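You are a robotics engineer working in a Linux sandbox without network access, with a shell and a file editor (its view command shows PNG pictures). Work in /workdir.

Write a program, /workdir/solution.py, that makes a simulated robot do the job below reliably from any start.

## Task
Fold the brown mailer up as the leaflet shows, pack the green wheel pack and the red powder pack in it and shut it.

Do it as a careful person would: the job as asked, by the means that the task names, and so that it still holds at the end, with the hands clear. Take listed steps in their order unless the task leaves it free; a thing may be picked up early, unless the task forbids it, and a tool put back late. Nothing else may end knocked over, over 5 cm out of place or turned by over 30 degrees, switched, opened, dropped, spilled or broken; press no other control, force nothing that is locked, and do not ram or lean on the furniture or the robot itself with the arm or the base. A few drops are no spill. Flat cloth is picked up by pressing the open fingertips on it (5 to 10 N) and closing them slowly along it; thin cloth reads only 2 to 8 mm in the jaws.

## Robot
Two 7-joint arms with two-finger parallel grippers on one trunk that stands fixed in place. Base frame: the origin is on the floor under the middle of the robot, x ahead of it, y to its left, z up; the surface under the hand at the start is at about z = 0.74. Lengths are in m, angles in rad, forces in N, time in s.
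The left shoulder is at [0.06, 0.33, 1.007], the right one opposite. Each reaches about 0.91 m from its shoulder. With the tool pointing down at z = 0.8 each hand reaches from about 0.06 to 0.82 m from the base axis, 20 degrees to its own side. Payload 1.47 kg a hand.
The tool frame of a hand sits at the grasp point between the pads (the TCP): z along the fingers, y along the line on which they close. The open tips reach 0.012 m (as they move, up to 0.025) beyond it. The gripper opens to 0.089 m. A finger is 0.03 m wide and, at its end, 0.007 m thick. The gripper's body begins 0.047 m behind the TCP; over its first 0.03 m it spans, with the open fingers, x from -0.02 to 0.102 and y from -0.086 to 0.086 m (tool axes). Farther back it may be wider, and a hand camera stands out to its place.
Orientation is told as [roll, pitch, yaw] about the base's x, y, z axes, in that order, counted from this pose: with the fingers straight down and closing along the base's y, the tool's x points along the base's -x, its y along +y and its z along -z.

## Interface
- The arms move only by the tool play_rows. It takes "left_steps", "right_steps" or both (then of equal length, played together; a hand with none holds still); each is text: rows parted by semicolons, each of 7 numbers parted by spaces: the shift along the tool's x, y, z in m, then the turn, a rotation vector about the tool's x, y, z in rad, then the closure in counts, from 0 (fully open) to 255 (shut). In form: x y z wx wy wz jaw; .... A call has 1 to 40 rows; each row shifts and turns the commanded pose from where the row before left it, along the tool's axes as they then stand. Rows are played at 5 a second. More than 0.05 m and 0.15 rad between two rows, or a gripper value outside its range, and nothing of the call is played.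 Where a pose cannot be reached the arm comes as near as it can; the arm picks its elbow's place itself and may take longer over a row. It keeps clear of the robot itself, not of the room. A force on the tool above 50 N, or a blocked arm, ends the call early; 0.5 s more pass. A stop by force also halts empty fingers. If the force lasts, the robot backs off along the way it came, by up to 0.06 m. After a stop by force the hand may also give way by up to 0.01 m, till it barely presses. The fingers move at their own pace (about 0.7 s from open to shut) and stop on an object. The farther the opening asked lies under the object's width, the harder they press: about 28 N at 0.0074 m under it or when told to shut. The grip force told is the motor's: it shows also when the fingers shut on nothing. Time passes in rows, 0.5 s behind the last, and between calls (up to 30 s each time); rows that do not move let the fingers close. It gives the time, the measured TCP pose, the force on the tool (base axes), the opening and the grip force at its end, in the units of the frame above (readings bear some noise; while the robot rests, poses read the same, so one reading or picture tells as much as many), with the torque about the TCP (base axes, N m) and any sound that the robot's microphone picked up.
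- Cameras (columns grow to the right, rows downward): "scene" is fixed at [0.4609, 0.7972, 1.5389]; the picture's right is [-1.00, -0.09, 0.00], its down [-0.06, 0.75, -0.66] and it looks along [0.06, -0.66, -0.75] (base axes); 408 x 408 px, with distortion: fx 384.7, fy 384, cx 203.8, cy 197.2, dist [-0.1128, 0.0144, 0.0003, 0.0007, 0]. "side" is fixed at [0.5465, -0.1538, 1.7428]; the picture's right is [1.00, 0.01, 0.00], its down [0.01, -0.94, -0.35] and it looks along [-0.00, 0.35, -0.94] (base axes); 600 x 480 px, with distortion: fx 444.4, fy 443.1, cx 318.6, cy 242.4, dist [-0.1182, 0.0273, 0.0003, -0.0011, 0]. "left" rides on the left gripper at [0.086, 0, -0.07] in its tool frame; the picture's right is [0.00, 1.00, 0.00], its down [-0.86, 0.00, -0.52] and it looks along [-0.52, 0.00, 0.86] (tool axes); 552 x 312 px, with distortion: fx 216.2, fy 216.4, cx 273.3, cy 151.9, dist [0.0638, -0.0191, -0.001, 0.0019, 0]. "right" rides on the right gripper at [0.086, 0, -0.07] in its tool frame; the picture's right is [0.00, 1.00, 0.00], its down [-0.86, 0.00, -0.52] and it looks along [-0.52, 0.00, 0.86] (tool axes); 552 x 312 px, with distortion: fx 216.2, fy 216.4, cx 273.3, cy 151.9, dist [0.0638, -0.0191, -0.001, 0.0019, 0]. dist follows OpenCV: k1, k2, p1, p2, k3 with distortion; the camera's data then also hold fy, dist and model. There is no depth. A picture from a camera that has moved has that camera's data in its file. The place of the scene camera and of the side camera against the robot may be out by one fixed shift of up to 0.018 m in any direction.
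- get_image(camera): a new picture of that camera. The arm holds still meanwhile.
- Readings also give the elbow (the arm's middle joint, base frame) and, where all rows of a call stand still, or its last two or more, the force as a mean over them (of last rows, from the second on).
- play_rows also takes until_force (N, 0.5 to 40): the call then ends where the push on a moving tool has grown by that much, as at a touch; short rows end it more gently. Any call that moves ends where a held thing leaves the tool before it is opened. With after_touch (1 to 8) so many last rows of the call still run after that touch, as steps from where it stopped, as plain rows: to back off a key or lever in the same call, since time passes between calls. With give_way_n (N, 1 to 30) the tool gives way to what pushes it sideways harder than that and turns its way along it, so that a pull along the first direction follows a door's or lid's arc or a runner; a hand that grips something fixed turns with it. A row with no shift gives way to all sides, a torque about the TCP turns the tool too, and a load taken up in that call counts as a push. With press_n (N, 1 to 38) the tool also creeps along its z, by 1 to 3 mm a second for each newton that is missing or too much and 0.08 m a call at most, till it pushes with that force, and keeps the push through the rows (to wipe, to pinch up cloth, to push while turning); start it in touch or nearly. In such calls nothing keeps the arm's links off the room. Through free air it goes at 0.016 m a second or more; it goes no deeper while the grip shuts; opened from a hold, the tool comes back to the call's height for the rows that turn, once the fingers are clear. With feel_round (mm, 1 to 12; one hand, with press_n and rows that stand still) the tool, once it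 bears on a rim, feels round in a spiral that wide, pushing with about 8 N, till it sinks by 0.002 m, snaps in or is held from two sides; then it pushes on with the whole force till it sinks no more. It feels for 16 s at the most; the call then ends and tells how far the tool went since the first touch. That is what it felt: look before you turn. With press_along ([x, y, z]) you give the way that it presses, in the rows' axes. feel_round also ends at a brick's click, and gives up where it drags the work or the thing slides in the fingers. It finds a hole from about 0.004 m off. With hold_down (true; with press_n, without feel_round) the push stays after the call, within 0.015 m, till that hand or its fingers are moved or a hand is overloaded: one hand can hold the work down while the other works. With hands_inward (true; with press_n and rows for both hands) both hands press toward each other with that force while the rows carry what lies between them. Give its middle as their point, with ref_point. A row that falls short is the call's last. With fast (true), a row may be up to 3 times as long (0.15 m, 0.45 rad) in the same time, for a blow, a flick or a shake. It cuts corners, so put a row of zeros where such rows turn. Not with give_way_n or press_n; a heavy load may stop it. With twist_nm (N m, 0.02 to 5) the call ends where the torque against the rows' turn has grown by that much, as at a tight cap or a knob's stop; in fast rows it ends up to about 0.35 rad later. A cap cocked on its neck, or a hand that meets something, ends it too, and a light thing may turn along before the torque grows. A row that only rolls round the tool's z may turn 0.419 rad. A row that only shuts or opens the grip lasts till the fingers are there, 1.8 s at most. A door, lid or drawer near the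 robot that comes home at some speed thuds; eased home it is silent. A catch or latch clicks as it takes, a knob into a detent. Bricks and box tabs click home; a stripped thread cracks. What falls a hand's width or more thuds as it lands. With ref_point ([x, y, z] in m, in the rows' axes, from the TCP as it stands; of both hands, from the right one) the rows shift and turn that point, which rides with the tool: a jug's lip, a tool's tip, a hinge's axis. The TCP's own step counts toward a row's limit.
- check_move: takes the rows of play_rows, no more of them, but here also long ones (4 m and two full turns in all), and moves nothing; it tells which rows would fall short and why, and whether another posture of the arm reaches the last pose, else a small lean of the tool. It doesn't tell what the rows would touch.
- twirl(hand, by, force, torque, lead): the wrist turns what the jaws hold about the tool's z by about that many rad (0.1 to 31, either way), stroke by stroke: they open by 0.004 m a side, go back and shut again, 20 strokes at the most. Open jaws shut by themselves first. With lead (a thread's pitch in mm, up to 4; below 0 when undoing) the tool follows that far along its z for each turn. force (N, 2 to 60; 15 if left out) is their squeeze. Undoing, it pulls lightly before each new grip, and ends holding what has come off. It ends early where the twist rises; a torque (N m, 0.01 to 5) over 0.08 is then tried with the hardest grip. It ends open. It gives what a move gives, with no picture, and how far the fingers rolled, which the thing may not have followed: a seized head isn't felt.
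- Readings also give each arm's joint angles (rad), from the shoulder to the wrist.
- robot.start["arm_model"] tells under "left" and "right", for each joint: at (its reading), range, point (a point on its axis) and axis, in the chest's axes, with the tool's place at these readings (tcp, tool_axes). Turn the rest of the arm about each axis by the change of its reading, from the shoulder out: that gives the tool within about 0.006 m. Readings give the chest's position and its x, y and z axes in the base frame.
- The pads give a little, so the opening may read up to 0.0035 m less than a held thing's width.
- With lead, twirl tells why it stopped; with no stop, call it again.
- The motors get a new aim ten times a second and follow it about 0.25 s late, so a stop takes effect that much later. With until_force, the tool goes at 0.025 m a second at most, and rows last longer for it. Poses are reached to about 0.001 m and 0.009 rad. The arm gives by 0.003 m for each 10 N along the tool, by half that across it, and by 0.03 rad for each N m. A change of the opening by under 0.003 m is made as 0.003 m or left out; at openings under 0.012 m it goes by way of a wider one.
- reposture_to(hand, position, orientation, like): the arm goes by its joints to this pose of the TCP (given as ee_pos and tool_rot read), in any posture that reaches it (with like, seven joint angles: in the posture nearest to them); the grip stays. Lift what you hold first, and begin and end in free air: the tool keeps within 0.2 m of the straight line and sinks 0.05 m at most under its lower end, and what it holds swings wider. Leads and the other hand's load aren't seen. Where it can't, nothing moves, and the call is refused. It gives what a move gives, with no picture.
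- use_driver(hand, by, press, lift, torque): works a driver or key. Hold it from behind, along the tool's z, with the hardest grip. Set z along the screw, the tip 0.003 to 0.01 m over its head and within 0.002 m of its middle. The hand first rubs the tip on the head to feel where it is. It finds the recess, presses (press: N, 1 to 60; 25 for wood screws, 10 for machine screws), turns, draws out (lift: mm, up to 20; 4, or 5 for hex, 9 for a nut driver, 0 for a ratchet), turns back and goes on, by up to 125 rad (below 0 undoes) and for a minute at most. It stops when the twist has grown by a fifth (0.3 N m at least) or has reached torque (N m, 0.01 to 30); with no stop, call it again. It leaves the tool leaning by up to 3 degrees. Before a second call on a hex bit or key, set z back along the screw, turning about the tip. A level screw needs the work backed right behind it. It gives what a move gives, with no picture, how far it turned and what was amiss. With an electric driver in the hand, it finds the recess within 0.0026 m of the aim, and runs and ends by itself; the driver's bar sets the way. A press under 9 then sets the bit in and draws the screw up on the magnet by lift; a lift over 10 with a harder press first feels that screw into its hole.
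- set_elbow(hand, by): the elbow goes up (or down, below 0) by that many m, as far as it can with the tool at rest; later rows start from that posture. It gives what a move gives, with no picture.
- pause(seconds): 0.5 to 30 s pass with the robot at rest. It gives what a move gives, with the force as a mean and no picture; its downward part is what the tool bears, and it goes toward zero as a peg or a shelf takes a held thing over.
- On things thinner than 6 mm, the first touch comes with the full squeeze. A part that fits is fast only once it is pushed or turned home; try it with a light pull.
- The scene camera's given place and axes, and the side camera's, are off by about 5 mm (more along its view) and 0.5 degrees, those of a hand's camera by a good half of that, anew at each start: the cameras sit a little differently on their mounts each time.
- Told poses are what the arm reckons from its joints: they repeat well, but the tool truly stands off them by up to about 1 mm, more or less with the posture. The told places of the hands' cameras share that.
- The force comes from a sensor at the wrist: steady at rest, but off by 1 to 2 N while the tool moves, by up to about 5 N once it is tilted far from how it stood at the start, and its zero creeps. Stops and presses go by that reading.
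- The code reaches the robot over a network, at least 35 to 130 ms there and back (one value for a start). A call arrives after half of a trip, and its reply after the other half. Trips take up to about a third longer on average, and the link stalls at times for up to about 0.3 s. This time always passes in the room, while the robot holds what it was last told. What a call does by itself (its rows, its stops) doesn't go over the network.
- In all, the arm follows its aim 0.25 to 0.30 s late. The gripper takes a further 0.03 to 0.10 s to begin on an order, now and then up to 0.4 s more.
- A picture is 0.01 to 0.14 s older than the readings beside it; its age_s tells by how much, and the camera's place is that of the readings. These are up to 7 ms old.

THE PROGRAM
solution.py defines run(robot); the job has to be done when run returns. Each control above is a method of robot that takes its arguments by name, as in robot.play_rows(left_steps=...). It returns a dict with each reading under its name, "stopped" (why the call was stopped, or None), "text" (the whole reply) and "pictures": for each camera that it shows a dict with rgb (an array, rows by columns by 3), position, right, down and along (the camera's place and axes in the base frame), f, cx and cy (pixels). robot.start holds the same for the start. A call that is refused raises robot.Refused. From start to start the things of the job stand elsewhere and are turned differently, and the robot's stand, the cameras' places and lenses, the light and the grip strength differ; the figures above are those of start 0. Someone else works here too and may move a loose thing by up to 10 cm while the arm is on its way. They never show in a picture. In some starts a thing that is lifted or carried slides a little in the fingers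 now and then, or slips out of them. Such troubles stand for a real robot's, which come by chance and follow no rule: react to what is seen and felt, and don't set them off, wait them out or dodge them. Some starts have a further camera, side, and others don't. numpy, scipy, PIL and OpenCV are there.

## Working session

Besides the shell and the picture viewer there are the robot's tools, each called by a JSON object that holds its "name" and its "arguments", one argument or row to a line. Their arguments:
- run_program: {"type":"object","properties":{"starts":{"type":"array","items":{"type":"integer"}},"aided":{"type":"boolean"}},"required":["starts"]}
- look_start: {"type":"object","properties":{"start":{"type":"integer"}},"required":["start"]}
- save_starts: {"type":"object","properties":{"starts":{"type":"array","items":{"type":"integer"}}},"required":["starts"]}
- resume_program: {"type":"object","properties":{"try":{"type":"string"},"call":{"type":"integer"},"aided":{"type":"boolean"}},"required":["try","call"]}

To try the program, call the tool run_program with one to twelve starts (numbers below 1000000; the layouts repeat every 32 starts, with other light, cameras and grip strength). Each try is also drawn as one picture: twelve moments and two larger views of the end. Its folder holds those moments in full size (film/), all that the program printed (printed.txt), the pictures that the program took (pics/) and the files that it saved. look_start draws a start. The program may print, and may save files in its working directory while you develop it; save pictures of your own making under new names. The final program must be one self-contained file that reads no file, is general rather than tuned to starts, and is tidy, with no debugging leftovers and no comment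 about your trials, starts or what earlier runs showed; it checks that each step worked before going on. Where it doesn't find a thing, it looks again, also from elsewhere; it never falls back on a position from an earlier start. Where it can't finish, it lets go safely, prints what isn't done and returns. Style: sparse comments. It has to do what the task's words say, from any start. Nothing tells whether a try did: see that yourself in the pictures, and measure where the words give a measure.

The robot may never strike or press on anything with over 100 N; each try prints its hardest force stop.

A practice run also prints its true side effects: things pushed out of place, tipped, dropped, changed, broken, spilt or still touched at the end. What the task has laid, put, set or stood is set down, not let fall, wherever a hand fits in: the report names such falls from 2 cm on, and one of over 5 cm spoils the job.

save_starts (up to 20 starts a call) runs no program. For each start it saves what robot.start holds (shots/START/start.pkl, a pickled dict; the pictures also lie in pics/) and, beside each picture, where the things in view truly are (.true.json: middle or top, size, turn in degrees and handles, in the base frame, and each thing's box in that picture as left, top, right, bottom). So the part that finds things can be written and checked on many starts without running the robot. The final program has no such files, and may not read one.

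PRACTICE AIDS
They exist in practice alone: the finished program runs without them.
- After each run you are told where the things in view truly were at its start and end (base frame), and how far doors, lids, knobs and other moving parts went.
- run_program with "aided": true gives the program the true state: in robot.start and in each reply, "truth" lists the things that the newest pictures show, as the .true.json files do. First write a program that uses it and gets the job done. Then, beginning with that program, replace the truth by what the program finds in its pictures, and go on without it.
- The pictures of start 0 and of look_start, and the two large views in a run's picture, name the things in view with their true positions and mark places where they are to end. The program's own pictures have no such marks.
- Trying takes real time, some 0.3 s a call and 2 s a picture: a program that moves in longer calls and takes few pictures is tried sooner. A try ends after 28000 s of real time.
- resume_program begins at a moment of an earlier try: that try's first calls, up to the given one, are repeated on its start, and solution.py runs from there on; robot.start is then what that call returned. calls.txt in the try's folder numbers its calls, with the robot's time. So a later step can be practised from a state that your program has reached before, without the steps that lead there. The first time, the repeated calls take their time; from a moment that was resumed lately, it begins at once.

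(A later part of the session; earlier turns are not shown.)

{"name": "run_program", "arguments": {
  "starts": [0,2,7,8,9,10,11,12,13,14,15,17],
  "aided": true
}}

```text
start 0: the program ran to its end; ended at 825 s after 334 calls; force stops 0; side effects: none; picture: runs/078_start0/film.png
truly, at the start (base frame, m): brown mailer middle [0.514, 0.22, 0.741], turned -53.0 degrees; green wheel pack middle [0.508, 0.493, 0.75], turned 175.0 degrees; brown mailer inside top [0.517, 0.222, 0.743], turned -53.0 degrees; red powder pack middle [0.479, -0.151, 0.749], turned -91.0 degrees; brown mailer left inner wall middle [0.404, 0.367, 0.741], turned to 0.0 degrees (shut 90.0, open 0.0); brown mailer left wall top middle [0.425, 0.34, 0.741], turned to 0.0 degrees (shut 90.0, open 0.0); brown mailer left outer wall middle [0.445, 0.312, 0.741], turned to -0.0 degrees (shut 90.0, open 0.0); brown mailer left back ear middle [0.52, 0.353, 0.741], turned to 0.0 degrees (shut 90.0, open 0.0); brown mailer left lid wing middle [0.593, 0.397, 0.741], turned to 0.0 degrees (shut 90.0, open 0.0); brown mailer left front ear middle [0.384, 0.253, 0.741], turned to -0.0 degrees (shut 90.0, open 0.0); brown mailer back wall middle [0.583, 0.271, 0.741], turned to -0.0 degrees (shut 90.0, open 0.0); brown mailer lid middle [0.65, 0.321, 0.741], turned to -0.0 degrees (shut 90.0, open 0.0); brown mailer front wall middle [0.445, 0.169, 0.741], turned to 0.0 degrees (shut 90.0, open 0.0); brown mailer tuck flap middle [0.714, 0.368, 0.741], turned to -0.0 degrees (shut 90.0, open 0.0); brown mailer right front ear middle [0.508, 0.086, 0.741], turned to -0.0 degrees (shut 90.0, open 0.0); brown mailer right back ear middle [0.643, 0.186, 0.741], turned to 0.0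 degrees (shut 90.0, open 0.0)
truly, at the end (base frame, m): brown mailer middle [0.57, 0.004, 0.741], turned -90.0 degrees; green wheel pack middle [0.569, 0.035, 0.753], turned -175.0 degrees; brown mailer inside top [0.574, 0.004, 0.743], turned -90.0 degrees; red powder pack middle [0.568, -0.034, 0.752], turned 178.0 degrees; brown mailer right wall top middle [0.57, -0.077, 0.805], turned to 84.9 degrees (shut 90.0, open 0.0); brown mailer left wall top middle [0.57, 0.084, 0.805], turned to 87.4 degrees (shut 90.0, open 0.0); brown mailer right lid wing middle [0.571, -0.068, 0.779], turned to 91.3 degrees (shut 90.0, open 0.0); brown mailer right outer wall middle [0.57, -0.08, 0.773], turned to 89.6 degrees (shut 90.0, open 0.0); brown mailer right front ear middle [0.54, -0.076, 0.772], turned to 89.5 degrees (shut 90.0, open 0.0); brown mailer right inner wall middle [0.57, -0.073, 0.774], turned to 94.4 degrees (shut 90.0, open 0.0); brown mailer right back ear middle [0.6, -0.077, 0.771], turned to 89.5 degrees (shut 90.0, open 0.0); brown mailer left lid wing middle [0.572, 0.075, 0.779], turned to 92.3 degrees (shut 90.0, open 0.0); brown mailer left outer wall middle [0.57, 0.087, 0.773], turned to 89.6 degrees (shut 90.0, open 0.0); brown mailer left front ear middle [0.54, 0.084, 0.772], turned to 89.5 degrees (shut 90.0, open 0.0); brown mailer left inner wall middle [0.57, 0.08, 0.774], turned to 91.9 degrees (shut 90.0, open 0.0); brown mailer lid middle [0.571, 0.004, 0.803], turned to 91.5 degrees (shut 90.0, open 0.0)
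truly, parts that move: brown mailer left inner wall turns from 90 (shut) to 0 (open) degrees: 0 at the start, 0 to 109.1 on the way, 91.9 at the end; brown mailer left wall top turns from 90 (shut) to 0 (open) degrees: 0 at the start, -0.5 to 87.6 on the way, 87.4 at the end; brown mailer left outer wall turns from 90 (shut) to 0 (open) degrees: -0 at the start, -0 to 90.4 on the way, 89.6 at the end; brown mailer left back ear turns from 90 (shut) to 0 (open) degrees: 0 at the start, -1.6 to 140.5 on the way, 89.5 at the end; brown mailer left lid wing turns from 90 (shut) to 0 (open) degrees: 0 at the start, 0 to 155 on the way, 92.3 at the end; brown mailer left front ear turns from 90 (shut) to 0 (open) degrees: -0 at the start, -0 to 145.3 on the way, 89.5 at the end; brown mailer back wall turns from 90 (shut) to 0 (open) degrees: -0 at the start, -0 to 91 on the way, 90.6 at the end; brown mailer lid turns from 90 (shut) to 0 (open) degrees: -0 at the start, -3.1 to 91.5 on the way, 91.5 at the end

start 2: the program ran to its end; ended at 827 s after 346 calls; force stops 0; side effects: none; picture: runs/078_start2/film.png
truly, at the start (base frame, m): brown mailer middle [0.525, 0.081, 0.741], turned 49.0 degrees; green wheel pack middle [0.592, 0.399, 0.75], turned -137.0 degrees; brown mailer inside top [0.522, 0.084, 0.743], turned 49.0 degrees; red powder pack middle [0.566, -0.211, 0.749], turned -56.0 degrees; brown mailer left inner wall middle [0.404, -0.058, 0.741], turned to 0.0 degrees (shut 90.0, open 0.0); brown mailer left wall top middle [0.426, -0.032, 0.741], turned to 0.0 degrees (shut 90.0, open 0.0); brown mailer left front ear middle [0.52, -0.053, 0.741], turned to -0.0 degrees (shut 90.0, open 0.0); brown mailer left outer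 wall middle [0.449, -0.006, 0.741], turned to -0.0 degrees (shut 90.0, open 0.0); brown mailer left back ear middle [0.393, 0.058, 0.741], turned to 0.0 degrees (shut 90.0, open 0.0); brown mailer front wall middle [0.589, 0.025, 0.741], turned to 0.0 degrees (shut 90.0, open 0.0); brown mailer lid middle [0.397, 0.193, 0.741], turned to -0.0 degrees (shut 90.0, open 0.0); brown mailer right lid wing middle [0.46, 0.264, 0.741], turned to 0.0 degrees (shut 90.0, open 0.0); brown mailer back wall middle [0.461, 0.137, 0.741], turned to -0.0 degrees (shut 90.0, open 0.0); brown mailer tuck flap middle [0.337, 0.245, 0.741], turned to -0.0 degrees (shut 90.0, open 0.0); brown mailer right back ear middle [0.53, 0.214, 0.741], turned to 0.0 degrees (shut 90.0, open 0.0); brown mailer left lid wing middle [0.335, 0.121, 0.741], turned to 0.0 degrees (shut 90.0, open 0.0)
truly, at the end (base frame, m): brown mailer middle [0.57, 0.001, 0.741], turned -90.0 degrees; green wheel pack middle [0.572, 0.033, 0.753], turned -176.0 degrees; brown mailer inside top [0.574, 0.001, 0.743], turned -90.0 degrees; red powder pack middle [0.568, -0.035, 0.752], turned 178.0 degrees; brown mailer right wall top middle [0.57, -0.08, 0.805], turned to 83.4 degrees (shut 90.0, open 0.0); brown mailer left wall top middle [0.57, 0.081, 0.805], turned to 85.9 degrees (shut 90.0, open 0.0); brown mailer right lid wing middle [0.571, -0.07, 0.78], turned to 92.8 degrees (shut 90.0, open 0.0); brown mailer right outer wall middle [0.57, -0.083, 0.773], turned to 89.6 degrees (shut 90.0, open 0.0); brown mailer right front ear middle [0.54, -0.079, 0.772], turned to 89.5 degrees (shut 90.0, open 0.0); brown mailer right inner wall middle [0.57, -0.076, 0.774], turned to 95.9 degrees (shut 90.0,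 open 0.0); brown mailer right back ear middle [0.6, -0.08, 0.771], turned to 89.5 degrees (shut 90.0, open 0.0); brown mailer left lid wing middle [0.572, 0.072, 0.78], turned to 91.7 degrees (shut 90.0, open 0.0); brown mailer left outer wall middle [0.57, 0.084, 0.773], turned to 89.6 degrees (shut 90.0, open 0.0); brown mailer lid middle [0.571, 0.001, 0.803], turned to 91.2 degrees (shut 90.0, open 0.0); brown mailer left inner wall middle [0.57, 0.077, 0.774], turned to 93.4 degrees (shut 90.0, open 0.0); brown mailer left front ear middle [0.54, 0.081, 0.772], turned to 89.5 degrees (shut 90.0, open 0.0)
truly, parts that move: brown mailer left inner wall turns from 90 (shut) to 0 (open) degrees: 0 at the start, -0.3 to 108.3 on the way, 93.4 at the end; brown mailer left wall top turns from 90 (shut) to 0 (open) degrees: 0 at the start, -0.7 to 86 on the way, 85.9 at the end; brown mailer left front ear turns from 90 (shut) to 0 (open) degrees: -0 at the start, -0.1 to 143.6 on the way, 89.5 at the end; brown mailer left outer wall turns from 90 (shut) to 0 (open) degrees: -0 at the start, -0 to 90.4 on the way, 89.6 at the end; brown mailer left back ear turns from 90 (shut) to 0 (open) degrees: 0 at the start, -1.6 to 139.8 on the way, 89.5 at the end; brown mailer front wall turns from 90 (shut) to 0 (open) degrees: 0 at the start, 0 to 132.2 on the way, 89.7 at the end; brown mailer lid turns from 90 (shut) to 0 (open) degrees: -0 at the start, -3.4 to 91.2 on the way, 91.2 at the end; brown mailer right lid wing turns from 90 (shut) to 0 (open) degrees: 0 at the start, -0.9 to 156.4 on the way, 92.8 at the end

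start 7: the program ran to its end; ended at 813 s after 339 calls; force stops 0; side effects: none; picture: runs/078_start7/film.png
truly, at the start (base frame, m): brown mailer middle [0.523, 0.143, 0.741], turned -103.0 degrees; green wheel pack middle [0.584, 0.455, 0.75], turned -153.0 degrees; brown mailer inside top [0.527, 0.142, 0.743], turned -103.0 degrees; red powder pack middle [0.623, -0.223, 0.749], turned 89.0 degrees; brown mailer right inner wall middle [0.482, -0.036, 0.741], turned to 0.0 degrees (shut 90.0, open 0.0); brown mailer right wall top middle [0.49, -0.003, 0.741], turned to 0.0 degrees (shut 90.0, open 0.0); brown mailer left front ear middle [0.465, 0.263, 0.741], turned to -0.0 degrees (shut 90.0, open 0.0); brown mailer right outer wall middle [0.498, 0.031, 0.741], turned to -0.0 degrees (shut 90.0, open 0.0); brown mailer right front ear middle [0.418, 0.061, 0.741], turned to -0.0 degrees (shut 90.0, open 0.0); brown mailer left inner wall middle [0.565, 0.323, 0.741], turned to 0.0 degrees (shut 90.0, open 0.0); brown mailer left wall top middle [0.557, 0.289, 0.741], turned to 0.0 degrees (shut 90.0, open 0.0); brown mailer right back ear middle [0.582, 0.023, 0.741], turned to 0.0 degrees (shut 90.0, open 0.0); brown mailer left outer wall middle [0.549, 0.255, 0.741], turned to -0.0 degrees (shut 90.0, open 0.0); brown mailer front wall middle [0.44, 0.162, 0.741], turned to 0.0 degrees (shut 90.0, open 0.0); brown mailer right lid wing middle [0.667, 0.012, 0.741], turned to 0.0 degrees (shut 90.0, open 0.0); brown mailer left back ear middle [0.629, 0.226, 0.741], turned to 0.0 degrees (shut 90.0, open 0.0)
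truly, at the end (base frame, m): brown mailer middle [0.576, 0.002, 0.741], turned -92.0 degrees; green wheel pack middle [0.578, 0.032, 0.753], turned -178.0 degrees; brown mailer inside top [0.58, 0.002, 0.743], turned -92.0 degrees; red powder pack middle [0.578, -0.036, 0.752], turned -4.0 degrees; brown mailer right wall top middle [0.573, -0.078, 0.805], turned to 84.0 degrees (shut 90.0, open 0.0); brown mailer left wall top middle [0.579, 0.082, 0.805], turned to 86.1 degrees (shut 90.0, open 0.0); brown mailer right lid wing middle [0.575, -0.069, 0.78], turned to 93.6 degrees (shut 90.0, open 0.0); brown mailer right outer wall middle [0.573, -0.082, 0.773], turned to 89.6 degrees (shut 90.0, open 0.0); brown mailer right front ear middle [0.543, -0.077, 0.772], turned to 89.5 degrees (shut 90.0, open 0.0); brown mailer right inner wall middle [0.573, -0.074, 0.774], turned to 95.3 degrees (shut 90.0, open 0.0); brown mailer right back ear middle [0.603, -0.079, 0.771], turned to 89.5 degrees (shut 90.0, open 0.0); brown mailer left lid wing middle [0.58, 0.072, 0.78], turned to 93.3 degrees (shut 90.0, open 0.0); brown mailer left outer wall middle [0.579, 0.085, 0.773], turned to 89.6 degrees (shut 90.0, open 0.0); brown mailer left inner wall middle [0.579, 0.078, 0.774], turned to 93.2 degrees (shut 90.0, open 0.0); brown mailer left front ear middle [0.549, 0.083, 0.772], turned to 89.5 degrees (shut 90.0, open 0.0); brown mailer lid middle [0.577, 0.002, 0.803], turned to 91.5 degrees (shut 90.0, open 0.0)
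truly, parts that move: brown mailer right inner wall turns from 90 (shut) to 0 (open) degrees: 0 at the start, 0 to 109.5 on the way, 95.3 at the end; brown mailer right wall top turns from 90 (shut) to 0 (open) degrees: 0 at the start, 0 to 84 on the way, 84 at the end; brown mailer left front ear turns from 90 (shut) to 0 (open) degrees: -0 at the start, -0 to 142 on the way, 89.5 at the end; brown mailer right outer wall turns from 90 (shut) to 0 (open) degrees: -0 at the start, -0 to 90.4 on the way, 89.6 at the end; brown mailer right front ear turns from 90 (shut) to 0 (open) degrees: -0 at the start, -0.1 to 142.8 on the way, 89.5 at the end; brown mailer left inner wall turns from 90 (shut) to 0 (open) degrees: 0 at the start, 0 to 108.3 on the way, 93.2 at the end; brown mailer left wall top turns from 90 (shut) to 0 (open) degrees: 0 at the start, -0.5 to 86.2 on the way, 86.1 at the end; brown mailer right back ear turns from 90 (shut) to 0 (open) degrees: 0 at the start, -1.4 to 143.6 on the way, 89.5 at the end
Could not shut the lid: the lid stands at 81 degrees.

start 8: the program ran to its end; ended at 800 s after 320 calls; force stops 0; side effects: none; picture: runs/078_start8/film.png
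truly, at the start (base frame, m): brown mailer middle [0.533, 0.006, 0.741], turned -105.0 degrees; green wheel pack middle [0.6, 0.354, 0.75], turned -176.0 degrees; brown mailer inside top [0.537, 0.004, 0.743], turned -105.0 degrees; red powder pack middle [0.637, -0.262, 0.749], turned 147.0 degrees; brown mailer right inner wall middle [0.485, -0.172, 0.741], turned to 0.0 degrees (shut 90.0, open 0.0); brown mailer right wall top middle [0.494, -0.139, 0.741], turned to 0.0 degrees (shut 90.0, open 0.0); brown mailer right outer wall middle [0.503, -0.106, 0.741], turned to -0.0 degrees (shut 90.0, open 0.0); brown mailer right back ear middle [0.587, -0.116, 0.741], turned to 0.0 degrees (shut 90.0, open 0.0); brown mailer right front ear middle [0.425, -0.073, 0.741], turned to -0.0 degrees (shut 90.0, open 0.0); brown mailer left front ear middle [0.478, 0.127, 0.741], turned to -0.0 degrees (shut 90.0, open 0.0); brown mailer right lid wing middle [0.672, -0.13, 0.741], turned to 0.0 degrees (shut 90.0, open 0.0); brown mailer left wall top middle [0.572, 0.15, 0.741], turned to 0.0 degrees (shut 90.0, open 0.0); brown mailer left outer wall middle [0.563, 0.117, 0.741], turned to -0.0 degrees (shut 90.0, open 0.0); brown mailer front wall middle [0.451, 0.028, 0.741], turned to 0.0 degrees (shut 90.0, open 0.0); brown mailer left inner wall middle [0.58, 0.183, 0.741], turned to 0.0 degrees (shut 90.0, open 0.0); brown mailer back wall middle [0.616, -0.017, 0.741], turned to -0.0 degrees (shut 90.0, open 0.0)
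truly, at the end (base frame, m): brown mailer middle [0.574, 0.002, 0.741], turned -90.0 degrees; green wheel pack middle [0.574, 0.032, 0.753], turned 5.0 degrees; brown mailer inside top [0.578, 0.002, 0.743], turned -90.0 degrees; red powder pack middle [0.576, -0.035, 0.752], turned -2.0 degrees; brown mailer right wall top middle [0.574, -0.078, 0.805], turned to 82.5 degrees (shut 90.0, open 0.0); brown mailer left wall top middle [0.574, 0.082, 0.805], turned to 86.1 degrees (shut 90.0, open 0.0); brown mailer right lid wing middle [0.576, -0.069, 0.781], turned to 92.1 degrees (shut 90.0, open 0.0); brown mailer right outer wall middle [0.574, -0.082, 0.773], turned to 89.6 degrees (shut 90.0, open 0.0); brown mailer right inner wall middle [0.574, -0.074, 0.774], turned to 96.7 degrees (shut 90.0, open 0.0); brown mailer right front ear middle [0.544, -0.078, 0.772], turned to 89.5 degrees (shut 90.0, open 0.0); brown mailer right back ear middle [0.604, -0.078, 0.771], turned to 89.5 degrees (shut 90.0, open 0.0); brown mailer left lid wing middle [0.576, 0.073, 0.781], turned to 91.5 degrees (shut 90.0, open 0.0); brown mailer left outer wall middle [0.574, 0.086, 0.773], turned to 89.6 degrees (shut 90.0, open 0.0); brown mailer left inner wall middle [0.574, 0.078, 0.774], turned to 93.2 degrees (shut 90.0, open 0.0); brown mailer left front ear middle [0.544, 0.082, 0.772], turned to 89.5 degrees (shut 90.0, open 0.0); brown mailer lid middle [0.576, 0.002, 0.804], turned to 90.5 degrees (shut 90.0, open 0.0)
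truly, parts that move: brown mailer right inner wall turns from 90 (shut) to 0 (open) degrees: 0 at the start, 0 to 109.2 on the way, 96.7 at the end; brown mailer right wall top turns from 90 (shut) to 0 (open) degrees: 0 at the start, 0 to 82.5 on the way, 82.5 at the end; brown mailer right outer wall turns from 90 (shut) to 0 (open) degrees: -0 at the start, -0 to 90.4 on the way, 89.6 at the end; brown mailer right back ear turns from 90 (shut) to 0 (open) degrees: 0 at the start, -1.6 to 142.6 on the way, 89.5 at the end; brown mailer right front ear turns from 90 (shut) to 0 (open) degrees: -0 at the start, -0.9 to 143.6 on the way, 89.5 at the end; brown mailer left front ear turns from 90 (shut) to 0 (open) degrees: -0 at the start, -0.9 to 145.5 on the way, 89.5 at the end; brown mailer right lid wing turns from 90 (shut) to 0 (open) degrees: 0 at the start, -0.6 to 155.6 on the way, 92.1 at the end; brown mailer left wall top turns from 90 (shut) to 0 (open) degrees: 0 at the start, -0.5 to 86.4 on the way, 86.1 at the end

start 9: the program ran to its end; ended at 827 s after 355 calls; force stops 0; side effects: none; picture: runs/078_start9/film.png
truly, at the start (base frame, m): brown mailer middle [0.479, 0.038, 0.741], turned -122.0 degrees; green wheel pack middle [0.566, 0.377, 0.75], turned 78.0 degrees; brown mailer inside top [0.482, 0.036, 0.743], turned -122.0 degrees; red powder pack middle [0.556, -0.257, 0.749], turned 56.0 degrees; brown mailer right back ear middle [0.494, -0.095, 0.741], turned to 0.0 degrees (shut 90.0, open 0.0); brown mailer right outer wall middle [0.417, -0.059, 0.741], turned to -0.0 degrees (shut 90.0, open 0.0); brown mailer right wall top middle [0.399, -0.089, 0.741], turned to 0.0 degrees (shut 90.0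, open 0.0); brown mailer right inner wall middle [0.38, -0.118, 0.741], turned to 0.0 degrees (shut 90.0, open 0.0); brown mailer right lid wing middle [0.571, -0.133, 0.741], turned to 0.0 degrees (shut 90.0, open 0.0); brown mailer back wall middle [0.551, -0.008, 0.741], turned to -0.0 degrees (shut 90.0, open 0.0); brown mailer left front ear middle [0.463, 0.171, 0.741], turned to -0.0 degrees (shut 90.0, open 0.0); brown mailer lid middle [0.622, -0.053, 0.741], turned to -0.0 degrees (shut 90.0, open 0.0); brown mailer right front ear middle [0.352, -0.005, 0.741], turned to -0.0 degrees (shut 90.0, open 0.0); brown mailer front wall middle [0.407, 0.083, 0.741], turned to 0.0 degrees (shut 90.0, open 0.0); brown mailer left outer wall middle [0.54, 0.135, 0.741], turned to -0.0 degrees (shut 90.0, open 0.0); brown mailer left wall top middle [0.559, 0.164, 0.741], turned to 0.0 degrees (shut 90.0, open 0.0)
truly, at the end (base frame, m): brown mailer middle [0.572, 0.001, 0.741], turned -92.0 degrees; green wheel pack middle [0.576, 0.032, 0.753], turned 2.0 degrees; red powder pack middle [0.573, -0.036, 0.752], turned -5.0 degrees; brown mailer right wall top middle [0.569, -0.079, 0.805], turned to 82.5 degrees (shut 90.0, open 0.0); brown mailer left wall top middle [0.574, 0.081, 0.805], turned to 85.8 degrees (shut 90.0, open 0.0); brown mailer right lid wing middle [0.571, -0.07, 0.78], turned to 91.2 degrees (shut 90.0, open 0.0); brown mailer right outer wall middle [0.569, -0.082, 0.773], turned to 89.6 degrees (shut 90.0, open 0.0); brown mailer right inner wall middle [0.57, -0.075, 0.774], turned to 96.8 degrees (shut 90.0, open 0.0); brown mailer left lid wing middle [0.575, 0.072, 0.78], turned to 93.4 degrees (shut 90.0, open 0.0); brown mailer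 left outer wall middle [0.574, 0.085, 0.773], turned to 89.6 degrees (shut 90.0, open 0.0); brown mailer left inner wall middle [0.574, 0.078, 0.774], turned to 93.6 degrees (shut 90.0, open 0.0); brown mailer left front ear middle [0.544, 0.082, 0.772], turned to 89.5 degrees (shut 90.0, open 0.0); brown mailer lid middle [0.573, 0.001, 0.804], turned to 90.4 degrees (shut 90.0, open 0.0); brown mailer left back ear middle [0.604, 0.08, 0.771], turned to 89.5 degrees (shut 90.0, open 0.0); brown mailer tuck flap middle [0.521, 0.003, 0.775], turned to 89.2 degrees (shut 90.0, open 0.0); brown mailer front wall middle [0.518, 0.003, 0.773], turned to 89.8 degrees (shut 90.0, open 0.0)
truly, parts that move: brown mailer right back ear turns from 90 (shut) to 0 (open) degrees: 0 at the start, -1.5 to 143 on the way, 89.5 at the end; brown mailer right outer wall turns from 90 (shut) to 0 (open) degrees: -0 at the start, -0 to 90.4 on the way, 89.6 at the end; brown mailer right wall top turns from 90 (shut) to 0 (open) degrees: 0 at the start, 0 to 82.5 on the way, 82.5 at the end; brown mailer right inner wall turns from 90 (shut) to 0 (open) degrees: 0 at the start, 0 to 109.1 on the way, 96.8 at the end; brown mailer right lid wing turns from 90 (shut) to 0 (open) degrees: 0 at the start, -0.2 to 154.7 on the way, 91.2 at the end; brown mailer back wall turns from 90 (shut) to 0 (open) degrees: -0 at the start, -0 to 90.8 on the way, 90.6 at the end; brown mailer left front ear turns from 90 (shut) to 0 (open) degrees: -0 at the start, -0 to 143.5 on the way, 89.5 at the end; brown mailer lid turns from 90 (shut) to 0 (open) degrees: -0 at the start, -3.7 to 90.4 on the way, 90.4 at the end
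Could not roll the right side: the front stands at 91 degrees.

start 10: the program ran to its end; ended at 810 s after 339 calls; force stops 0; side effects: none; picture: runs/078_start10/film.png
truly, at the start (base frame, m): brown mailer middle [0.477, 0.003, 0.741], turned -64.0 degrees; green wheel pack middle [0.59, 0.267, 0.75], turned -136.0 degrees; brown mailer inside top [0.481, 0.005, 0.743], turned -64.0 degrees; red powder pack middle [0.553, -0.345, 0.749], turned 46.0 degrees; brown mailer left wall top middle [0.412, 0.138, 0.741], turned to 0.0 degrees (shut 90.0, open 0.0); brown mailer left inner wall middle [0.398, 0.169, 0.741], turned to 0.0 degrees (shut 90.0, open 0.0); brown mailer left outer wall middle [0.427, 0.107, 0.741], turned to -0.0 degrees (shut 90.0, open 0.0); brown mailer left back ear middle [0.508, 0.133, 0.741], turned to 0.0 degrees (shut 90.0, open 0.0); brown mailer right front ear middle [0.446, -0.127, 0.741], turned to -0.0 degrees (shut 90.0, open 0.0); brown mailer left front ear middle [0.357, 0.06, 0.741], turned to -0.0 degrees (shut 90.0, open 0.0); brown mailer left lid wing middle [0.589, 0.162, 0.741], turned to 0.0 degrees (shut 90.0, open 0.0); brown mailer back wall middle [0.554, 0.04, 0.741], turned to -0.0 degrees (shut 90.0, open 0.0); brown mailer right wall top middle [0.542, -0.132, 0.741], turned to 0.0 degrees (shut 90.0, open 0.0); brown mailer right outer wall middle [0.527, -0.101, 0.741], turned to -0.0 degrees (shut 90.0, open 0.0); brown mailer right inner wall middle [0.557, -0.163, 0.741], turned to 0.0 degrees (shut 90.0, open 0.0); brown mailer front wall middle [0.4, -0.034, 0.741], turned to 0.0 degrees (shut 90.0, open 0.0)
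truly, at the end (base frame, m): brown mailer middle [0.573, -0.001, 0.741], turned -91.0 degrees; green wheel pack middle [0.574, 0.032, 0.753], turned 3.0 degrees; brown mailer inside top [0.577, -0.001, 0.743], turned -91.0 degrees; red powder pack middle [0.574, -0.037, 0.752], turned -4.0 degrees; brown mailer right wall top middle [0.572, -0.081, 0.805], turned to 84.1 degrees (shut 90.0, open 0.0); brown mailer left wall top middle [0.575, 0.079, 0.805], turned to 85.6 degrees (shut 90.0, open 0.0); brown mailer right lid wing middle [0.574, -0.071, 0.78], turned to 93.4 degrees (shut 90.0, open 0.0); brown mailer right outer wall middle [0.572, -0.084, 0.773], turned to 89.6 degrees (shut 90.0, open 0.0); brown mailer right front ear middle [0.542, -0.08, 0.772], turned to 89.5 degrees (shut 90.0, open 0.0); brown mailer right inner wall middle [0.572, -0.077, 0.774], turned to 95.2 degrees (shut 90.0, open 0.0); brown mailer right back ear middle [0.602, -0.081, 0.772], turned to 89.5 degrees (shut 90.0, open 0.0); brown mailer left lid wing middle [0.576, 0.07, 0.78], turned to 92.3 degrees (shut 90.0, open 0.0); brown mailer left outer wall middle [0.575, 0.083, 0.773], turned to 89.6 degrees (shut 90.0, open 0.0); brown mailer left inner wall middle [0.575, 0.076, 0.774], turned to 93.7 degrees (shut 90.0, open 0.0); brown mailer left front ear middle [0.545, 0.08, 0.772], turned to 89.5 degrees (shut 90.0, open 0.0); brown mailer lid middle [0.575, -0.001, 0.803], turned to 91.5 degrees (shut 90.0, open 0.0)
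truly, parts that move: brown mailer left wall top turns from 90 (shut) to 0 (open) degrees: 0 at the start, -0.5 to 85.6 on the way, 85.6 at the end; brown mailer left inner wall turns from 90 (shut) to 0 (open) degrees: 0 at the start, 0 to 109.4 on the way, 93.7 at the end; brown mailer left outer wall turns from 90 (shut) to 0 (open) degrees: -0 at the start, -0 to 90.4 on the way, 89.6 at the end; brown mailer left back ear turns from 90 (shut) to 0 (open) degrees: 0 at the start, -1.5 to 140.4 on the way, 89.5 at the end; brown mailer right front ear turns from 90 (shut) to 0 (open) degrees: -0 at the start, -0 to 144.2 on the way, 89.5 at the end; brown mailer left front ear turns from 90 (shut) to 0 (open) degrees: -0 at the start, -0 to 142.1 on the way, 89.5 at the end; brown mailer left lid wing turns from 90 (shut) to 0 (open) degrees: 0 at the start, 0 to 155 on the way, 92.3 at the end; brown mailer back wall turns from 90 (shut) to 0 (open) degrees: -0 at the start, -0 to 90.9 on the way, 90.3 at the end
Could not roll the right side: the front stands at 91 degrees.

start 11: the program ran to its end; ended at 824 s after 350 calls; force stops 0; side effects: none; picture: runs/078_start11/film.png
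truly, at the start (base frame, m): brown mailer middle [0.594, -0.046, 0.741], turned 66.0 degrees; green wheel pack middle [0.636, 0.304, 0.75], turned 19.0 degrees; brown mailer inside top [0.59, -0.044, 0.743], turned 66.0 degrees; red powder pack middle [0.639, -0.349, 0.749], turned -76.0 degrees; brown mailer left inner wall middle [0.52, -0.215, 0.741], turned to 0.0 degrees (shut 90.0, open 0.0); brown mailer left wall top middle [0.534, -0.183, 0.741], turned to 0.0 degrees (shut 90.0, open 0.0); brown mailer left outer wall middle [0.547, -0.151, 0.741], turned to -0.0 degrees (shut 90.0, open 0.0); brown mailer right inner wall middle [0.667, 0.123, 0.741], turned to 0.0 degrees (shut 90.0, open 0.0); brown mailer right wall top middle [0.653, 0.092, 0.741], turned to 0.0 degrees (shut 90.0, open 0.0); brown mailer left back ear middle [0.475, -0.107, 0.741], turned to 0.0 degrees (shut 90.0, open 0.0); brown mailer left front ear middle [0.629, -0.175, 0.741], turned to -0.0 degrees (shut 90.0, open 0.0); brown mailer right back ear middle [0.558, 0.083, 0.741], turned to 0.0 degrees (shut 90.0, open 0.0); brown mailer right outer wall middle [0.64, 0.06, 0.741], turned to -0.0 degrees (shut 90.0, open 0.0); brown mailer right lid wing middle [0.476, 0.109, 0.741], turned to 0.0 degrees (shut 90.0, open 0.0); brown mailer left lid wing middle [0.4, -0.065, 0.741], turned to 0.0 degrees (shut 90.0, open 0.0); brown mailer right front ear middle [0.712, 0.016, 0.741], turned to -0.0 degrees (shut 90.0, open 0.0)
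truly, at the end (base frame, m): brown mailer middle [0.574, 0.0, 0.741], turned -92.0 degrees; green wheel pack middle [0.577, 0.033, 0.753], turned 1.0 degrees; brown mailer inside top [0.578, 0.0, 0.743], turned -92.0 degrees; red powder pack middle [0.575, -0.035, 0.752], turned -5.0 degrees; brown mailer right wall top middle [0.572, -0.08, 0.805], turned to 84.7 degrees (shut 90.0, open 0.0); brown mailer left wall top middle [0.576, 0.08, 0.805], turned to 86.0 degrees (shut 90.0, open 0.0); brown mailer right lid wing middle [0.574, -0.071, 0.78], turned to 92.9 degrees (shut 90.0, open 0.0); brown mailer right outer wall middle [0.572, -0.083, 0.773], turned to 89.6 degrees (shut 90.0, open 0.0); brown mailer right front ear middle [0.542, -0.079, 0.772], turned to 89.5 degrees (shut 90.0, open 0.0); brown mailer right inner wall middle [0.572, -0.076, 0.774], turned to 94.7 degrees (shut 90.0, open 0.0); brown mailer left lid wing middle [0.577, 0.071, 0.78], turned to 92.0 degrees (shut 90.0, open 0.0); brown mailer right back ear middle [0.602, -0.081, 0.771], turned to 89.5 degrees (shut 90.0, open 0.0); brown mailer left outer wall middle [0.576, 0.084, 0.773], turned to 89.6 degrees (shut 90.0, open 0.0); brown mailer left inner wall middle [0.576, 0.076, 0.774], turned to 93.3 degrees (shut 90.0, open 0.0); brown mailer left front ear middle [0.546, 0.081, 0.772], turned to 89.5 degrees (shut 90.0, open 0.0); brown mailer lid middle [0.575, 0.0, 0.803], turned to 91.2 degrees (shut 90.0, open 0.0)
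truly, parts that move: brown mailer left inner wall turns from 90 (shut) to 0 (open) degrees: 0 at the start, 0 to 109.7 on the way, 93.3 at the end; brown mailer left wall top turns from 90 (shut) to 0 (open) degrees: 0 at the start, -0.5 to 86.1 on the way, 86 at the end; brown mailer left outer wall turns from 90 (shut) to 0 (open) degrees: -0 at the start, -0 to 90.4 on the way, 89.6 at the end; brown mailer right inner wall turns from 90 (shut) to 0 (open) degrees: 0 at the start, 0 to 109.4 on the way, 94.7 at the end; brown mailer right wall top turns from 90 (shut) to 0 (open) degrees: 0 at the start, 0 to 84.7 on the way, 84.7 at the end; brown mailer left back ear turns from 90 (shut) to 0 (open) degrees: 0 at the start, -1.8 to 141.9 on the way, 89.5 at the end; brown mailer left front ear turns from 90 (shut) to 0 (open) degrees: -0 at the start, -0 to 144.9 on the way, 89.5 at the end; brown mailer right back ear turns from 90 (shut) to 0 (open) degrees: 0 at the start, -1.8 to 142.8 on the way, 89.5 at the end

start 12: the program ran to its end; ended at 845 s after 344 calls; force stops 0; side effects: none; picture: runs/078_start12/film.png
truly, at the start (base frame, m): brown mailer middle [0.592, -0.053, 0.741], turned 175.0 degrees; green wheel pack middle [0.582, 0.219, 0.75], turned -75.0 degrees; brown mailer inside top [0.592, -0.057, 0.743], turned 175.0 degrees; red powder pack middle [0.578, -0.408, 0.749], turned 90.0 degrees; brown mailer right front ear middle [0.496, 0.039, 0.741], turned to -0.0 degrees (shut 90.0, open 0.0); brown mailer right inner wall middle [0.409, -0.038, 0.741], turned to 0.0 degrees (shut 90.0, open 0.0); brown mailer right wall top middle [0.443, -0.041, 0.741], turned to 0.0 degrees (shut 90.0, open 0.0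); brown mailer right outer wall middle [0.478, -0.044, 0.741], turned to -0.0 degrees (shut 90.0, open 0.0); brown mailer right lid wing middle [0.484, -0.215, 0.741], turned to 0.0 degrees (shut 90.0, open 0.0); brown mailer right back ear middle [0.482, -0.129, 0.741], turned to 0.0 degrees (shut 90.0, open 0.0); brown mailer front wall middle [0.599, 0.032, 0.741], turned to 0.0 degrees (shut 90.0, open 0.0); brown mailer tuck flap middle [0.573, -0.302, 0.741], turned to -0.0 degrees (shut 90.0, open 0.0); brown mailer lid middle [0.579, -0.222, 0.741], turned to -0.0 degrees (shut 90.0, open 0.0); brown mailer back wall middle [0.586, -0.139, 0.741], turned to -0.0 degrees (shut 90.0, open 0.0); brown mailer left lid wing middle [0.674, -0.23, 0.741], turned to 0.0 degrees (shut 90.0, open 0.0)
truly, at the end (base frame, m): brown mailer middle [0.573, 0.002, 0.741], turned -91.0 degrees; green wheel pack middle [0.575, 0.033, 0.753], turned 3.0 degrees; brown mailer inside top [0.577, 0.001, 0.743], turned -91.0 degrees; red powder pack middle [0.575, -0.036, 0.752], turned 178.0 degrees; brown mailer right wall top middle [0.572, -0.079, 0.805], turned to 83.1 degrees (shut 90.0, open 0.0); brown mailer left wall top middle [0.574, 0.082, 0.805], turned to 86.9 degrees (shut 90.0, open 0.0); brown mailer right lid wing middle [0.574, -0.07, 0.78], turned to 91.5 degrees (shut 90.0, open 0.0); brown mailer right outer wall middle [0.572, -0.082, 0.773], turned to 89.6 degrees (shut 90.0, open 0.0); brown mailer right inner wall middle [0.572, -0.075, 0.774], turned to 96.2 degrees (shut 90.0, open 0.0); brown mailer right front ear middle [0.542, -0.078, 0.772], turned to 89.5 degrees (shut 90.0, open 0.0); brown mailer right back ear middle [0.602, -0.079, 0.771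], turned to 89.5 degrees (shut 90.0, open 0.0); brown mailer left lid wing middle [0.576, 0.072, 0.78], turned to 93.1 degrees (shut 90.0, open 0.0); brown mailer left outer wall middle [0.575, 0.085, 0.773], turned to 89.6 degrees (shut 90.0, open 0.0); brown mailer left inner wall middle [0.574, 0.078, 0.774], turned to 92.4 degrees (shut 90.0, open 0.0); brown mailer left front ear middle [0.544, 0.082, 0.772], turned to 89.5 degrees (shut 90.0, open 0.0); brown mailer lid middle [0.574, 0.002, 0.803], turned to 91.5 degrees (shut 90.0, open 0.0)
truly, parts that move: brown mailer right front ear turns from 90 (shut) to 0 (open) degrees: -0 at the start, -0 to 144.5 on the way, 89.5 at the end; brown mailer right inner wall turns from 90 (shut) to 0 (open) degrees: 0 at the start, 0 to 109.5 on the way, 96.2 at the end; brown mailer right wall top turns from 90 (shut) to 0 (open) degrees: 0 at the start, 0 to 83.1 on the way, 83.1 at the end; brown mailer right outer wall turns from 90 (shut) to 0 (open) degrees: -0 at the start, -0 to 90.4 on the way, 89.6 at the end; brown mailer right lid wing turns from 90 (shut) to 0 (open) degrees: 0 at the start, -0.7 to 154.1 on the way, 91.5 at the end; brown mailer right back ear turns from 90 (shut) to 0 (open) degrees: 0 at the start, -1.5 to 144.8 on the way, 89.5 at the end; brown mailer front wall turns from 90 (shut) to 0 (open) degrees: 0 at the start, 0 to 132.6 on the way, 90.1 at the end; brown mailer tuck flap turns from 90 (shut) to 0 (open) degrees: -0 at the start, -0 to 125 on the way, 88.1 at the end

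start 13: the program ran to its end; ended at 823 s after 340 calls; force stops 0; side effects: none; picture: runs/078_start13/film.png
truly, at the start (base frame, m): brown mailer middle [0.532, 0.063, 0.741], turned -59.0 degrees; green wheel pack middle [0.536, 0.419, 0.75], turned -93.0 degrees; brown mailer inside top [0.536, 0.065, 0.743], turned -59.0 degrees; red powder pack middle [0.588, -0.227, 0.749], turned -167.0 degrees; brown mailer left inner wall middle [0.437, 0.22, 0.741], turned to 0.0 degrees (shut 90.0, open 0.0); brown mailer left wall top middle [0.454, 0.191, 0.741], turned to 0.0 degrees (shut 90.0, open 0.0); brown mailer right front ear middle [0.514, -0.07, 0.741], turned to -0.0 degrees (shut 90.0, open 0.0); brown mailer left outer wall middle [0.472, 0.161, 0.741], turned to -0.0 degrees (shut 90.0, open 0.0); brown mailer left front ear middle [0.407, 0.107, 0.741], turned to -0.0 degrees (shut 90.0, open 0.0); brown mailer front wall middle [0.46, 0.018, 0.741], turned to 0.0 degrees (shut 90.0, open 0.0); brown mailer left back ear middle [0.55, 0.195, 0.741], turned to 0.0 degrees (shut 90.0, open 0.0); brown mailer right outer wall middle [0.592, -0.036, 0.741], turned to -0.0 degrees (shut 90.0, open 0.0); brown mailer right wall top middle [0.61, -0.065, 0.741], turned to 0.0 degrees (shut 90.0, open 0.0); brown mailer right inner wall middle [0.628, -0.095, 0.741], turned to 0.0 degrees (shut 90.0, open 0.0); brown mailer left lid wing middle [0.628, 0.232, 0.741], turned to 0.0 degrees (shut 90.0, open 0.0); brown mailer back wall middle [0.605, 0.107, 0.741], turned to -0.0 degrees (shut 90.0, open 0.0)
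truly, at the end (base frame, m): brown mailer middle [0.574, -0.001, 0.741], turned -91.0 degrees; green wheel pack middle [0.579, 0.031, 0.753], turned 2.0 degrees; brown mailer inside top [0.578, -0.001, 0.743], turned -91.0 degrees; red powder pack middle [0.574, -0.037, 0.752], turned 174.0 degrees; brown mailer right wall top middle [0.572, -0.081, 0.805], turned to 85.0 degrees (shut 90.0, open 0.0); brown mailer left wall top middle [0.576, 0.079, 0.805], turned to 84.1 degrees (shut 90.0, open 0.0); brown mailer right lid wing middle [0.574, -0.072, 0.78], turned to 93.1 degrees (shut 90.0, open 0.0); brown mailer right outer wall middle [0.572, -0.085, 0.773], turned to 89.6 degrees (shut 90.0, open 0.0); brown mailer right front ear middle [0.542, -0.08, 0.772], turned to 89.5 degrees (shut 90.0, open 0.0); brown mailer right inner wall middle [0.572, -0.078, 0.774], turned to 94.4 degrees (shut 90.0, open 0.0); brown mailer right back ear middle [0.602, -0.082, 0.771], turned to 89.5 degrees (shut 90.0, open 0.0); brown mailer left lid wing middle [0.578, 0.07, 0.78], turned to 92.0 degrees (shut 90.0, open 0.0); brown mailer left outer wall middle [0.576, 0.082, 0.773], turned to 89.6 degrees (shut 90.0, open 0.0); brown mailer left inner wall middle [0.576, 0.075, 0.774], turned to 95.2 degrees (shut 90.0, open 0.0); brown mailer left front ear middle [0.546, 0.08, 0.772], turned to 89.5 degrees (shut 90.0, open 0.0); brown mailer lid middle [0.575, -0.001, 0.803], turned to 91.4 degrees (shut 90.0, open 0.0)
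truly, parts that move: brown mailer left inner wall turns from 90 (shut) to 0 (open) degrees: 0 at the start, 0 to 110.5 on the way, 95.2 at the end; brown mailer left wall top turns from 90 (shut) to 0 (open) degrees: 0 at the start, -0.5 to 84.1 on the way, 84.1 at the end; brown mailer right front ear turns from 90 (shut) to 0 (open) degrees: -0 at the start, -0 to 143.3 on the way, 89.5 at the end; brown mailer left outer wall turns from 90 (shut) to 0 (open) degrees: -0 at the start, -0 to 90.4 on the way, 89.6 at the end; brown mailer left front ear turns from 90 (shut) to 0 (open) degrees: -0 at the start, -0.1 to 141.4 on the way, 89.5 at the end; brown mailer front wall turns from 90 (shut) to 0 (open) degrees: 0 at the start, 0 to 132.4 on the way, 89.9 at the end; brown mailer left back ear turns from 90 (shut) to 0 (open) degrees: 0 at the start, -1.6 to 142.9 on the way, 89.5 at the end; brown mailer right outer wall turns from 90 (shut) to 0 (open) degrees: -0 at the start, -0 to 90.4 on the way, 89.6 at the end

start 14: the program ran to its end; ended at 881 s after 382 calls; force stops 0; side effects: none; picture: runs/078_start14/film.png
truly, at the start (base frame, m): brown mailer middle [0.606, 0.133, 0.741], turned -151.0 degrees; green wheel pack middle [0.618, 0.434, 0.75], turned -39.0 degrees; brown mailer inside top [0.608, 0.129, 0.743], turned -151.0 degrees; red powder pack middle [0.619, -0.227, 0.749], turned -14.0 degrees; brown mailer right inner wall middle [0.445, 0.044, 0.741], turned to 0.0 degrees (shut 90.0, open 0.0); brown mailer right back ear middle [0.556, 0.009, 0.741], turned to 0.0 degrees (shut 90.0, open 0.0); brown mailer right wall top middle [0.475, 0.06, 0.741], turned to 0.0 degrees (shut 90.0, open 0.0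); brown mailer right lid wing middle [0.605, -0.062, 0.741], turned to 0.0 degrees (shut 90.0, open 0.0); brown mailer right outer wall middle [0.505, 0.077, 0.741], turned to -0.0 degrees (shut 90.0, open 0.0); brown mailer right front ear middle [0.474, 0.156, 0.741], turned to -0.0 degrees (shut 90.0, open 0.0); brown mailer front wall middle [0.564, 0.207, 0.741], turned to 0.0 degrees (shut 90.0, open 0.0); brown mailer back wall middle [0.647, 0.058, 0.741], turned to -0.0 degrees (shut 90.0, open 0.0); brown mailer lid middle [0.688, -0.015, 0.741], turned to -0.0 degrees (shut 90.0, open 0.0); brown mailer tuck flap middle [0.727, -0.085, 0.741], turned to -0.0 degrees (shut 90.0, open 0.0); brown mailer left front ear middle [0.656, 0.257, 0.741], turned to -0.0 degrees (shut 90.0, open 0.0); brown mailer left lid wing middle [0.771, 0.031, 0.741], turned to 0.0 degrees (shut 90.0, open 0.0)
truly, at the end (base frame, m): brown mailer middle [0.571, 0.0, 0.741], turned -91.0 degrees; green wheel pack middle [0.573, 0.033, 0.753], turned 2.0 degrees; red powder pack middle [0.571, -0.036, 0.752], turned -4.0 degrees; brown mailer right wall top middle [0.57, -0.08, 0.805], turned to 85.2 degrees (shut 90.0, open 0.0); brown mailer left wall top middle [0.572, 0.08, 0.805], turned to 85.9 degrees (shut 90.0, open 0.0); brown mailer right lid wing middle [0.571, -0.071, 0.78], turned to 93.1 degrees (shut 90.0, open 0.0); brown mailer right outer wall middle [0.57, -0.084, 0.773], turned to 89.6 degrees (shut 90.0, open 0.0); brown mailer right front ear middle [0.54, -0.08, 0.772], turned to 89.5 degrees (shut 90.0, open 0.0); brown mailer right inner wall middle [0.57, -0.076, 0.774], turned to 94.1 degrees (shut 90.0, open 0.0); brown mailer left lid wing middle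 [0.573, 0.071, 0.78], turned to 92.1 degrees (shut 90.0, open 0.0); brown mailer left outer wall middle [0.572, 0.083, 0.773], turned to 89.6 degrees (shut 90.0, open 0.0); brown mailer left inner wall middle [0.572, 0.076, 0.774], turned to 93.4 degrees (shut 90.0, open 0.0); brown mailer left front ear middle [0.542, 0.08, 0.772], turned to 89.5 degrees (shut 90.0, open 0.0); brown mailer lid middle [0.572, 0.0, 0.804], turned to 90.7 degrees (shut 90.0, open 0.0); brown mailer left back ear middle [0.602, 0.08, 0.771], turned to 89.5 degrees (shut 90.0, open 0.0); brown mailer tuck flap middle [0.52, 0.001, 0.775], turned to 88.9 degrees (shut 90.0, open 0.0)
truly, parts that move: brown mailer right inner wall turns from 90 (shut) to 0 (open) degrees: 0 at the start, 0 to 103.8 on the way, 94.1 at the end; brown mailer right back ear turns from 90 (shut) to 0 (open) degrees: 0 at the start, -1.6 to 143.3 on the way, 89.7 at the end; brown mailer right wall top turns from 90 (shut) to 0 (open) degrees: 0 at the start, 0 to 85.2 on the way, 85.2 at the end; brown mailer right lid wing turns from 90 (shut) to 0 (open) degrees: 0 at the start, -0.7 to 156.3 on the way, 93.1 at the end; brown mailer right outer wall turns from 90 (shut) to 0 (open) degrees: -0 at the start, -0 to 90.4 on the way, 89.6 at the end; brown mailer right front ear turns from 90 (shut) to 0 (open) degrees: -0 at the start, -0.1 to 144.8 on the way, 89.5 at the end; brown mailer front wall turns from 90 (shut) to 0 (open) degrees: 0 at the start, 0 to 133.7 on the way, 90 at the end; brown mailer back wall turns from 90 (shut) to 0 (open) degrees: -0 at the start, -0 to 91.2 on the way, 90.4 at the end
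Could not roll the right side: the front stands at 91 degrees.
Could not roll the right side: the front stands at 91 degrees.
Could not roll the right side: the front stands at 91 degrees.

start 15: the program ran to its end; ended at 818 s after 330 calls; force stops 0; side effects: none; picture: runs/078_start15/film.png
truly, at the start (base frame, m): brown mailer middle [0.612, -0.108, 0.741], turned -115.0 degrees; green wheel pack middle [0.643, 0.252, 0.75], turned 28.0 degrees; brown mailer inside top [0.615, -0.11, 0.743], turned -115.0 degrees; red powder pack middle [0.58, -0.428, 0.749], turned 66.0 degrees; brown mailer left front ear middle [0.579, 0.021, 0.741], turned to -0.0 degrees (shut 90.0, open 0.0); brown mailer front wall middle [0.534, -0.073, 0.741], turned to 0.0 degrees (shut 90.0, open 0.0); brown mailer left wall top middle [0.675, 0.028, 0.741], turned to 0.0 degrees (shut 90.0, open 0.0); brown mailer left inner wall middle [0.689, 0.059, 0.741], turned to 0.0 degrees (shut 90.0, open 0.0); brown mailer left outer wall middle [0.66, -0.004, 0.741], turned to -0.0 degrees (shut 90.0, open 0.0); brown mailer right front ear middle [0.492, -0.167, 0.741], turned to -0.0 degrees (shut 90.0, open 0.0); brown mailer left back ear middle [0.732, -0.049, 0.741], turned to 0.0 degrees (shut 90.0, open 0.0); brown mailer back wall middle [0.69, -0.144, 0.741], turned to -0.0 degrees (shut 90.0, open 0.0); brown mailer right outer wall middle [0.564, -0.213, 0.741], turned to -0.0 degrees (shut 90.0, open 0.0); brown mailer right wall top middle [0.549, -0.244, 0.741], turned to 0.0 degrees (shut 90.0, open 0.0); brown mailer left lid wing middle [0.806, -0.093, 0.741], turned to 0.0 degrees (shut 90.0, open 0.0); brown mailer right back ear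 middle [0.645, -0.238, 0.741], turned to 0.0 degrees (shut 90.0, open 0.0)
truly, at the end (base frame, m): brown mailer middle [0.573, 0.0, 0.741], turned -90.0 degrees; green wheel pack middle [0.577, 0.034, 0.753], turned -177.0 degrees; brown mailer inside top [0.577, 0.0, 0.743], turned -90.0 degrees; red powder pack middle [0.576, -0.035, 0.752], turned 176.0 degrees; brown mailer right wall top middle [0.573, -0.08, 0.805], turned to 84.6 degrees (shut 90.0, open 0.0); brown mailer left wall top middle [0.573, 0.081, 0.805], turned to 83.4 degrees (shut 90.0, open 0.0); brown mailer right lid wing middle [0.575, -0.07, 0.78], turned to 94.0 degrees (shut 90.0, open 0.0); brown mailer right outer wall middle [0.573, -0.083, 0.773], turned to 89.6 degrees (shut 90.0, open 0.0); brown mailer right inner wall middle [0.573, -0.076, 0.774], turned to 94.7 degrees (shut 90.0, open 0.0); brown mailer right front ear middle [0.543, -0.08, 0.771], turned to 89.5 degrees (shut 90.0, open 0.0); brown mailer right back ear middle [0.603, -0.08, 0.772], turned to 89.5 degrees (shut 90.0, open 0.0); brown mailer left lid wing middle [0.575, 0.072, 0.78], turned to 91.4 degrees (shut 90.0, open 0.0); brown mailer left outer wall middle [0.573, 0.084, 0.773], turned to 89.6 degrees (shut 90.0, open 0.0); brown mailer left inner wall middle [0.573, 0.077, 0.774], turned to 95.9 degrees (shut 90.0, open 0.0); brown mailer lid middle [0.575, 0.0, 0.803], turned to 91.4 degrees (shut 90.0, open 0.0); brown mailer left front ear middle [0.543, 0.08, 0.771], turned to 89.5 degrees (shut 90.0, open 0.0)
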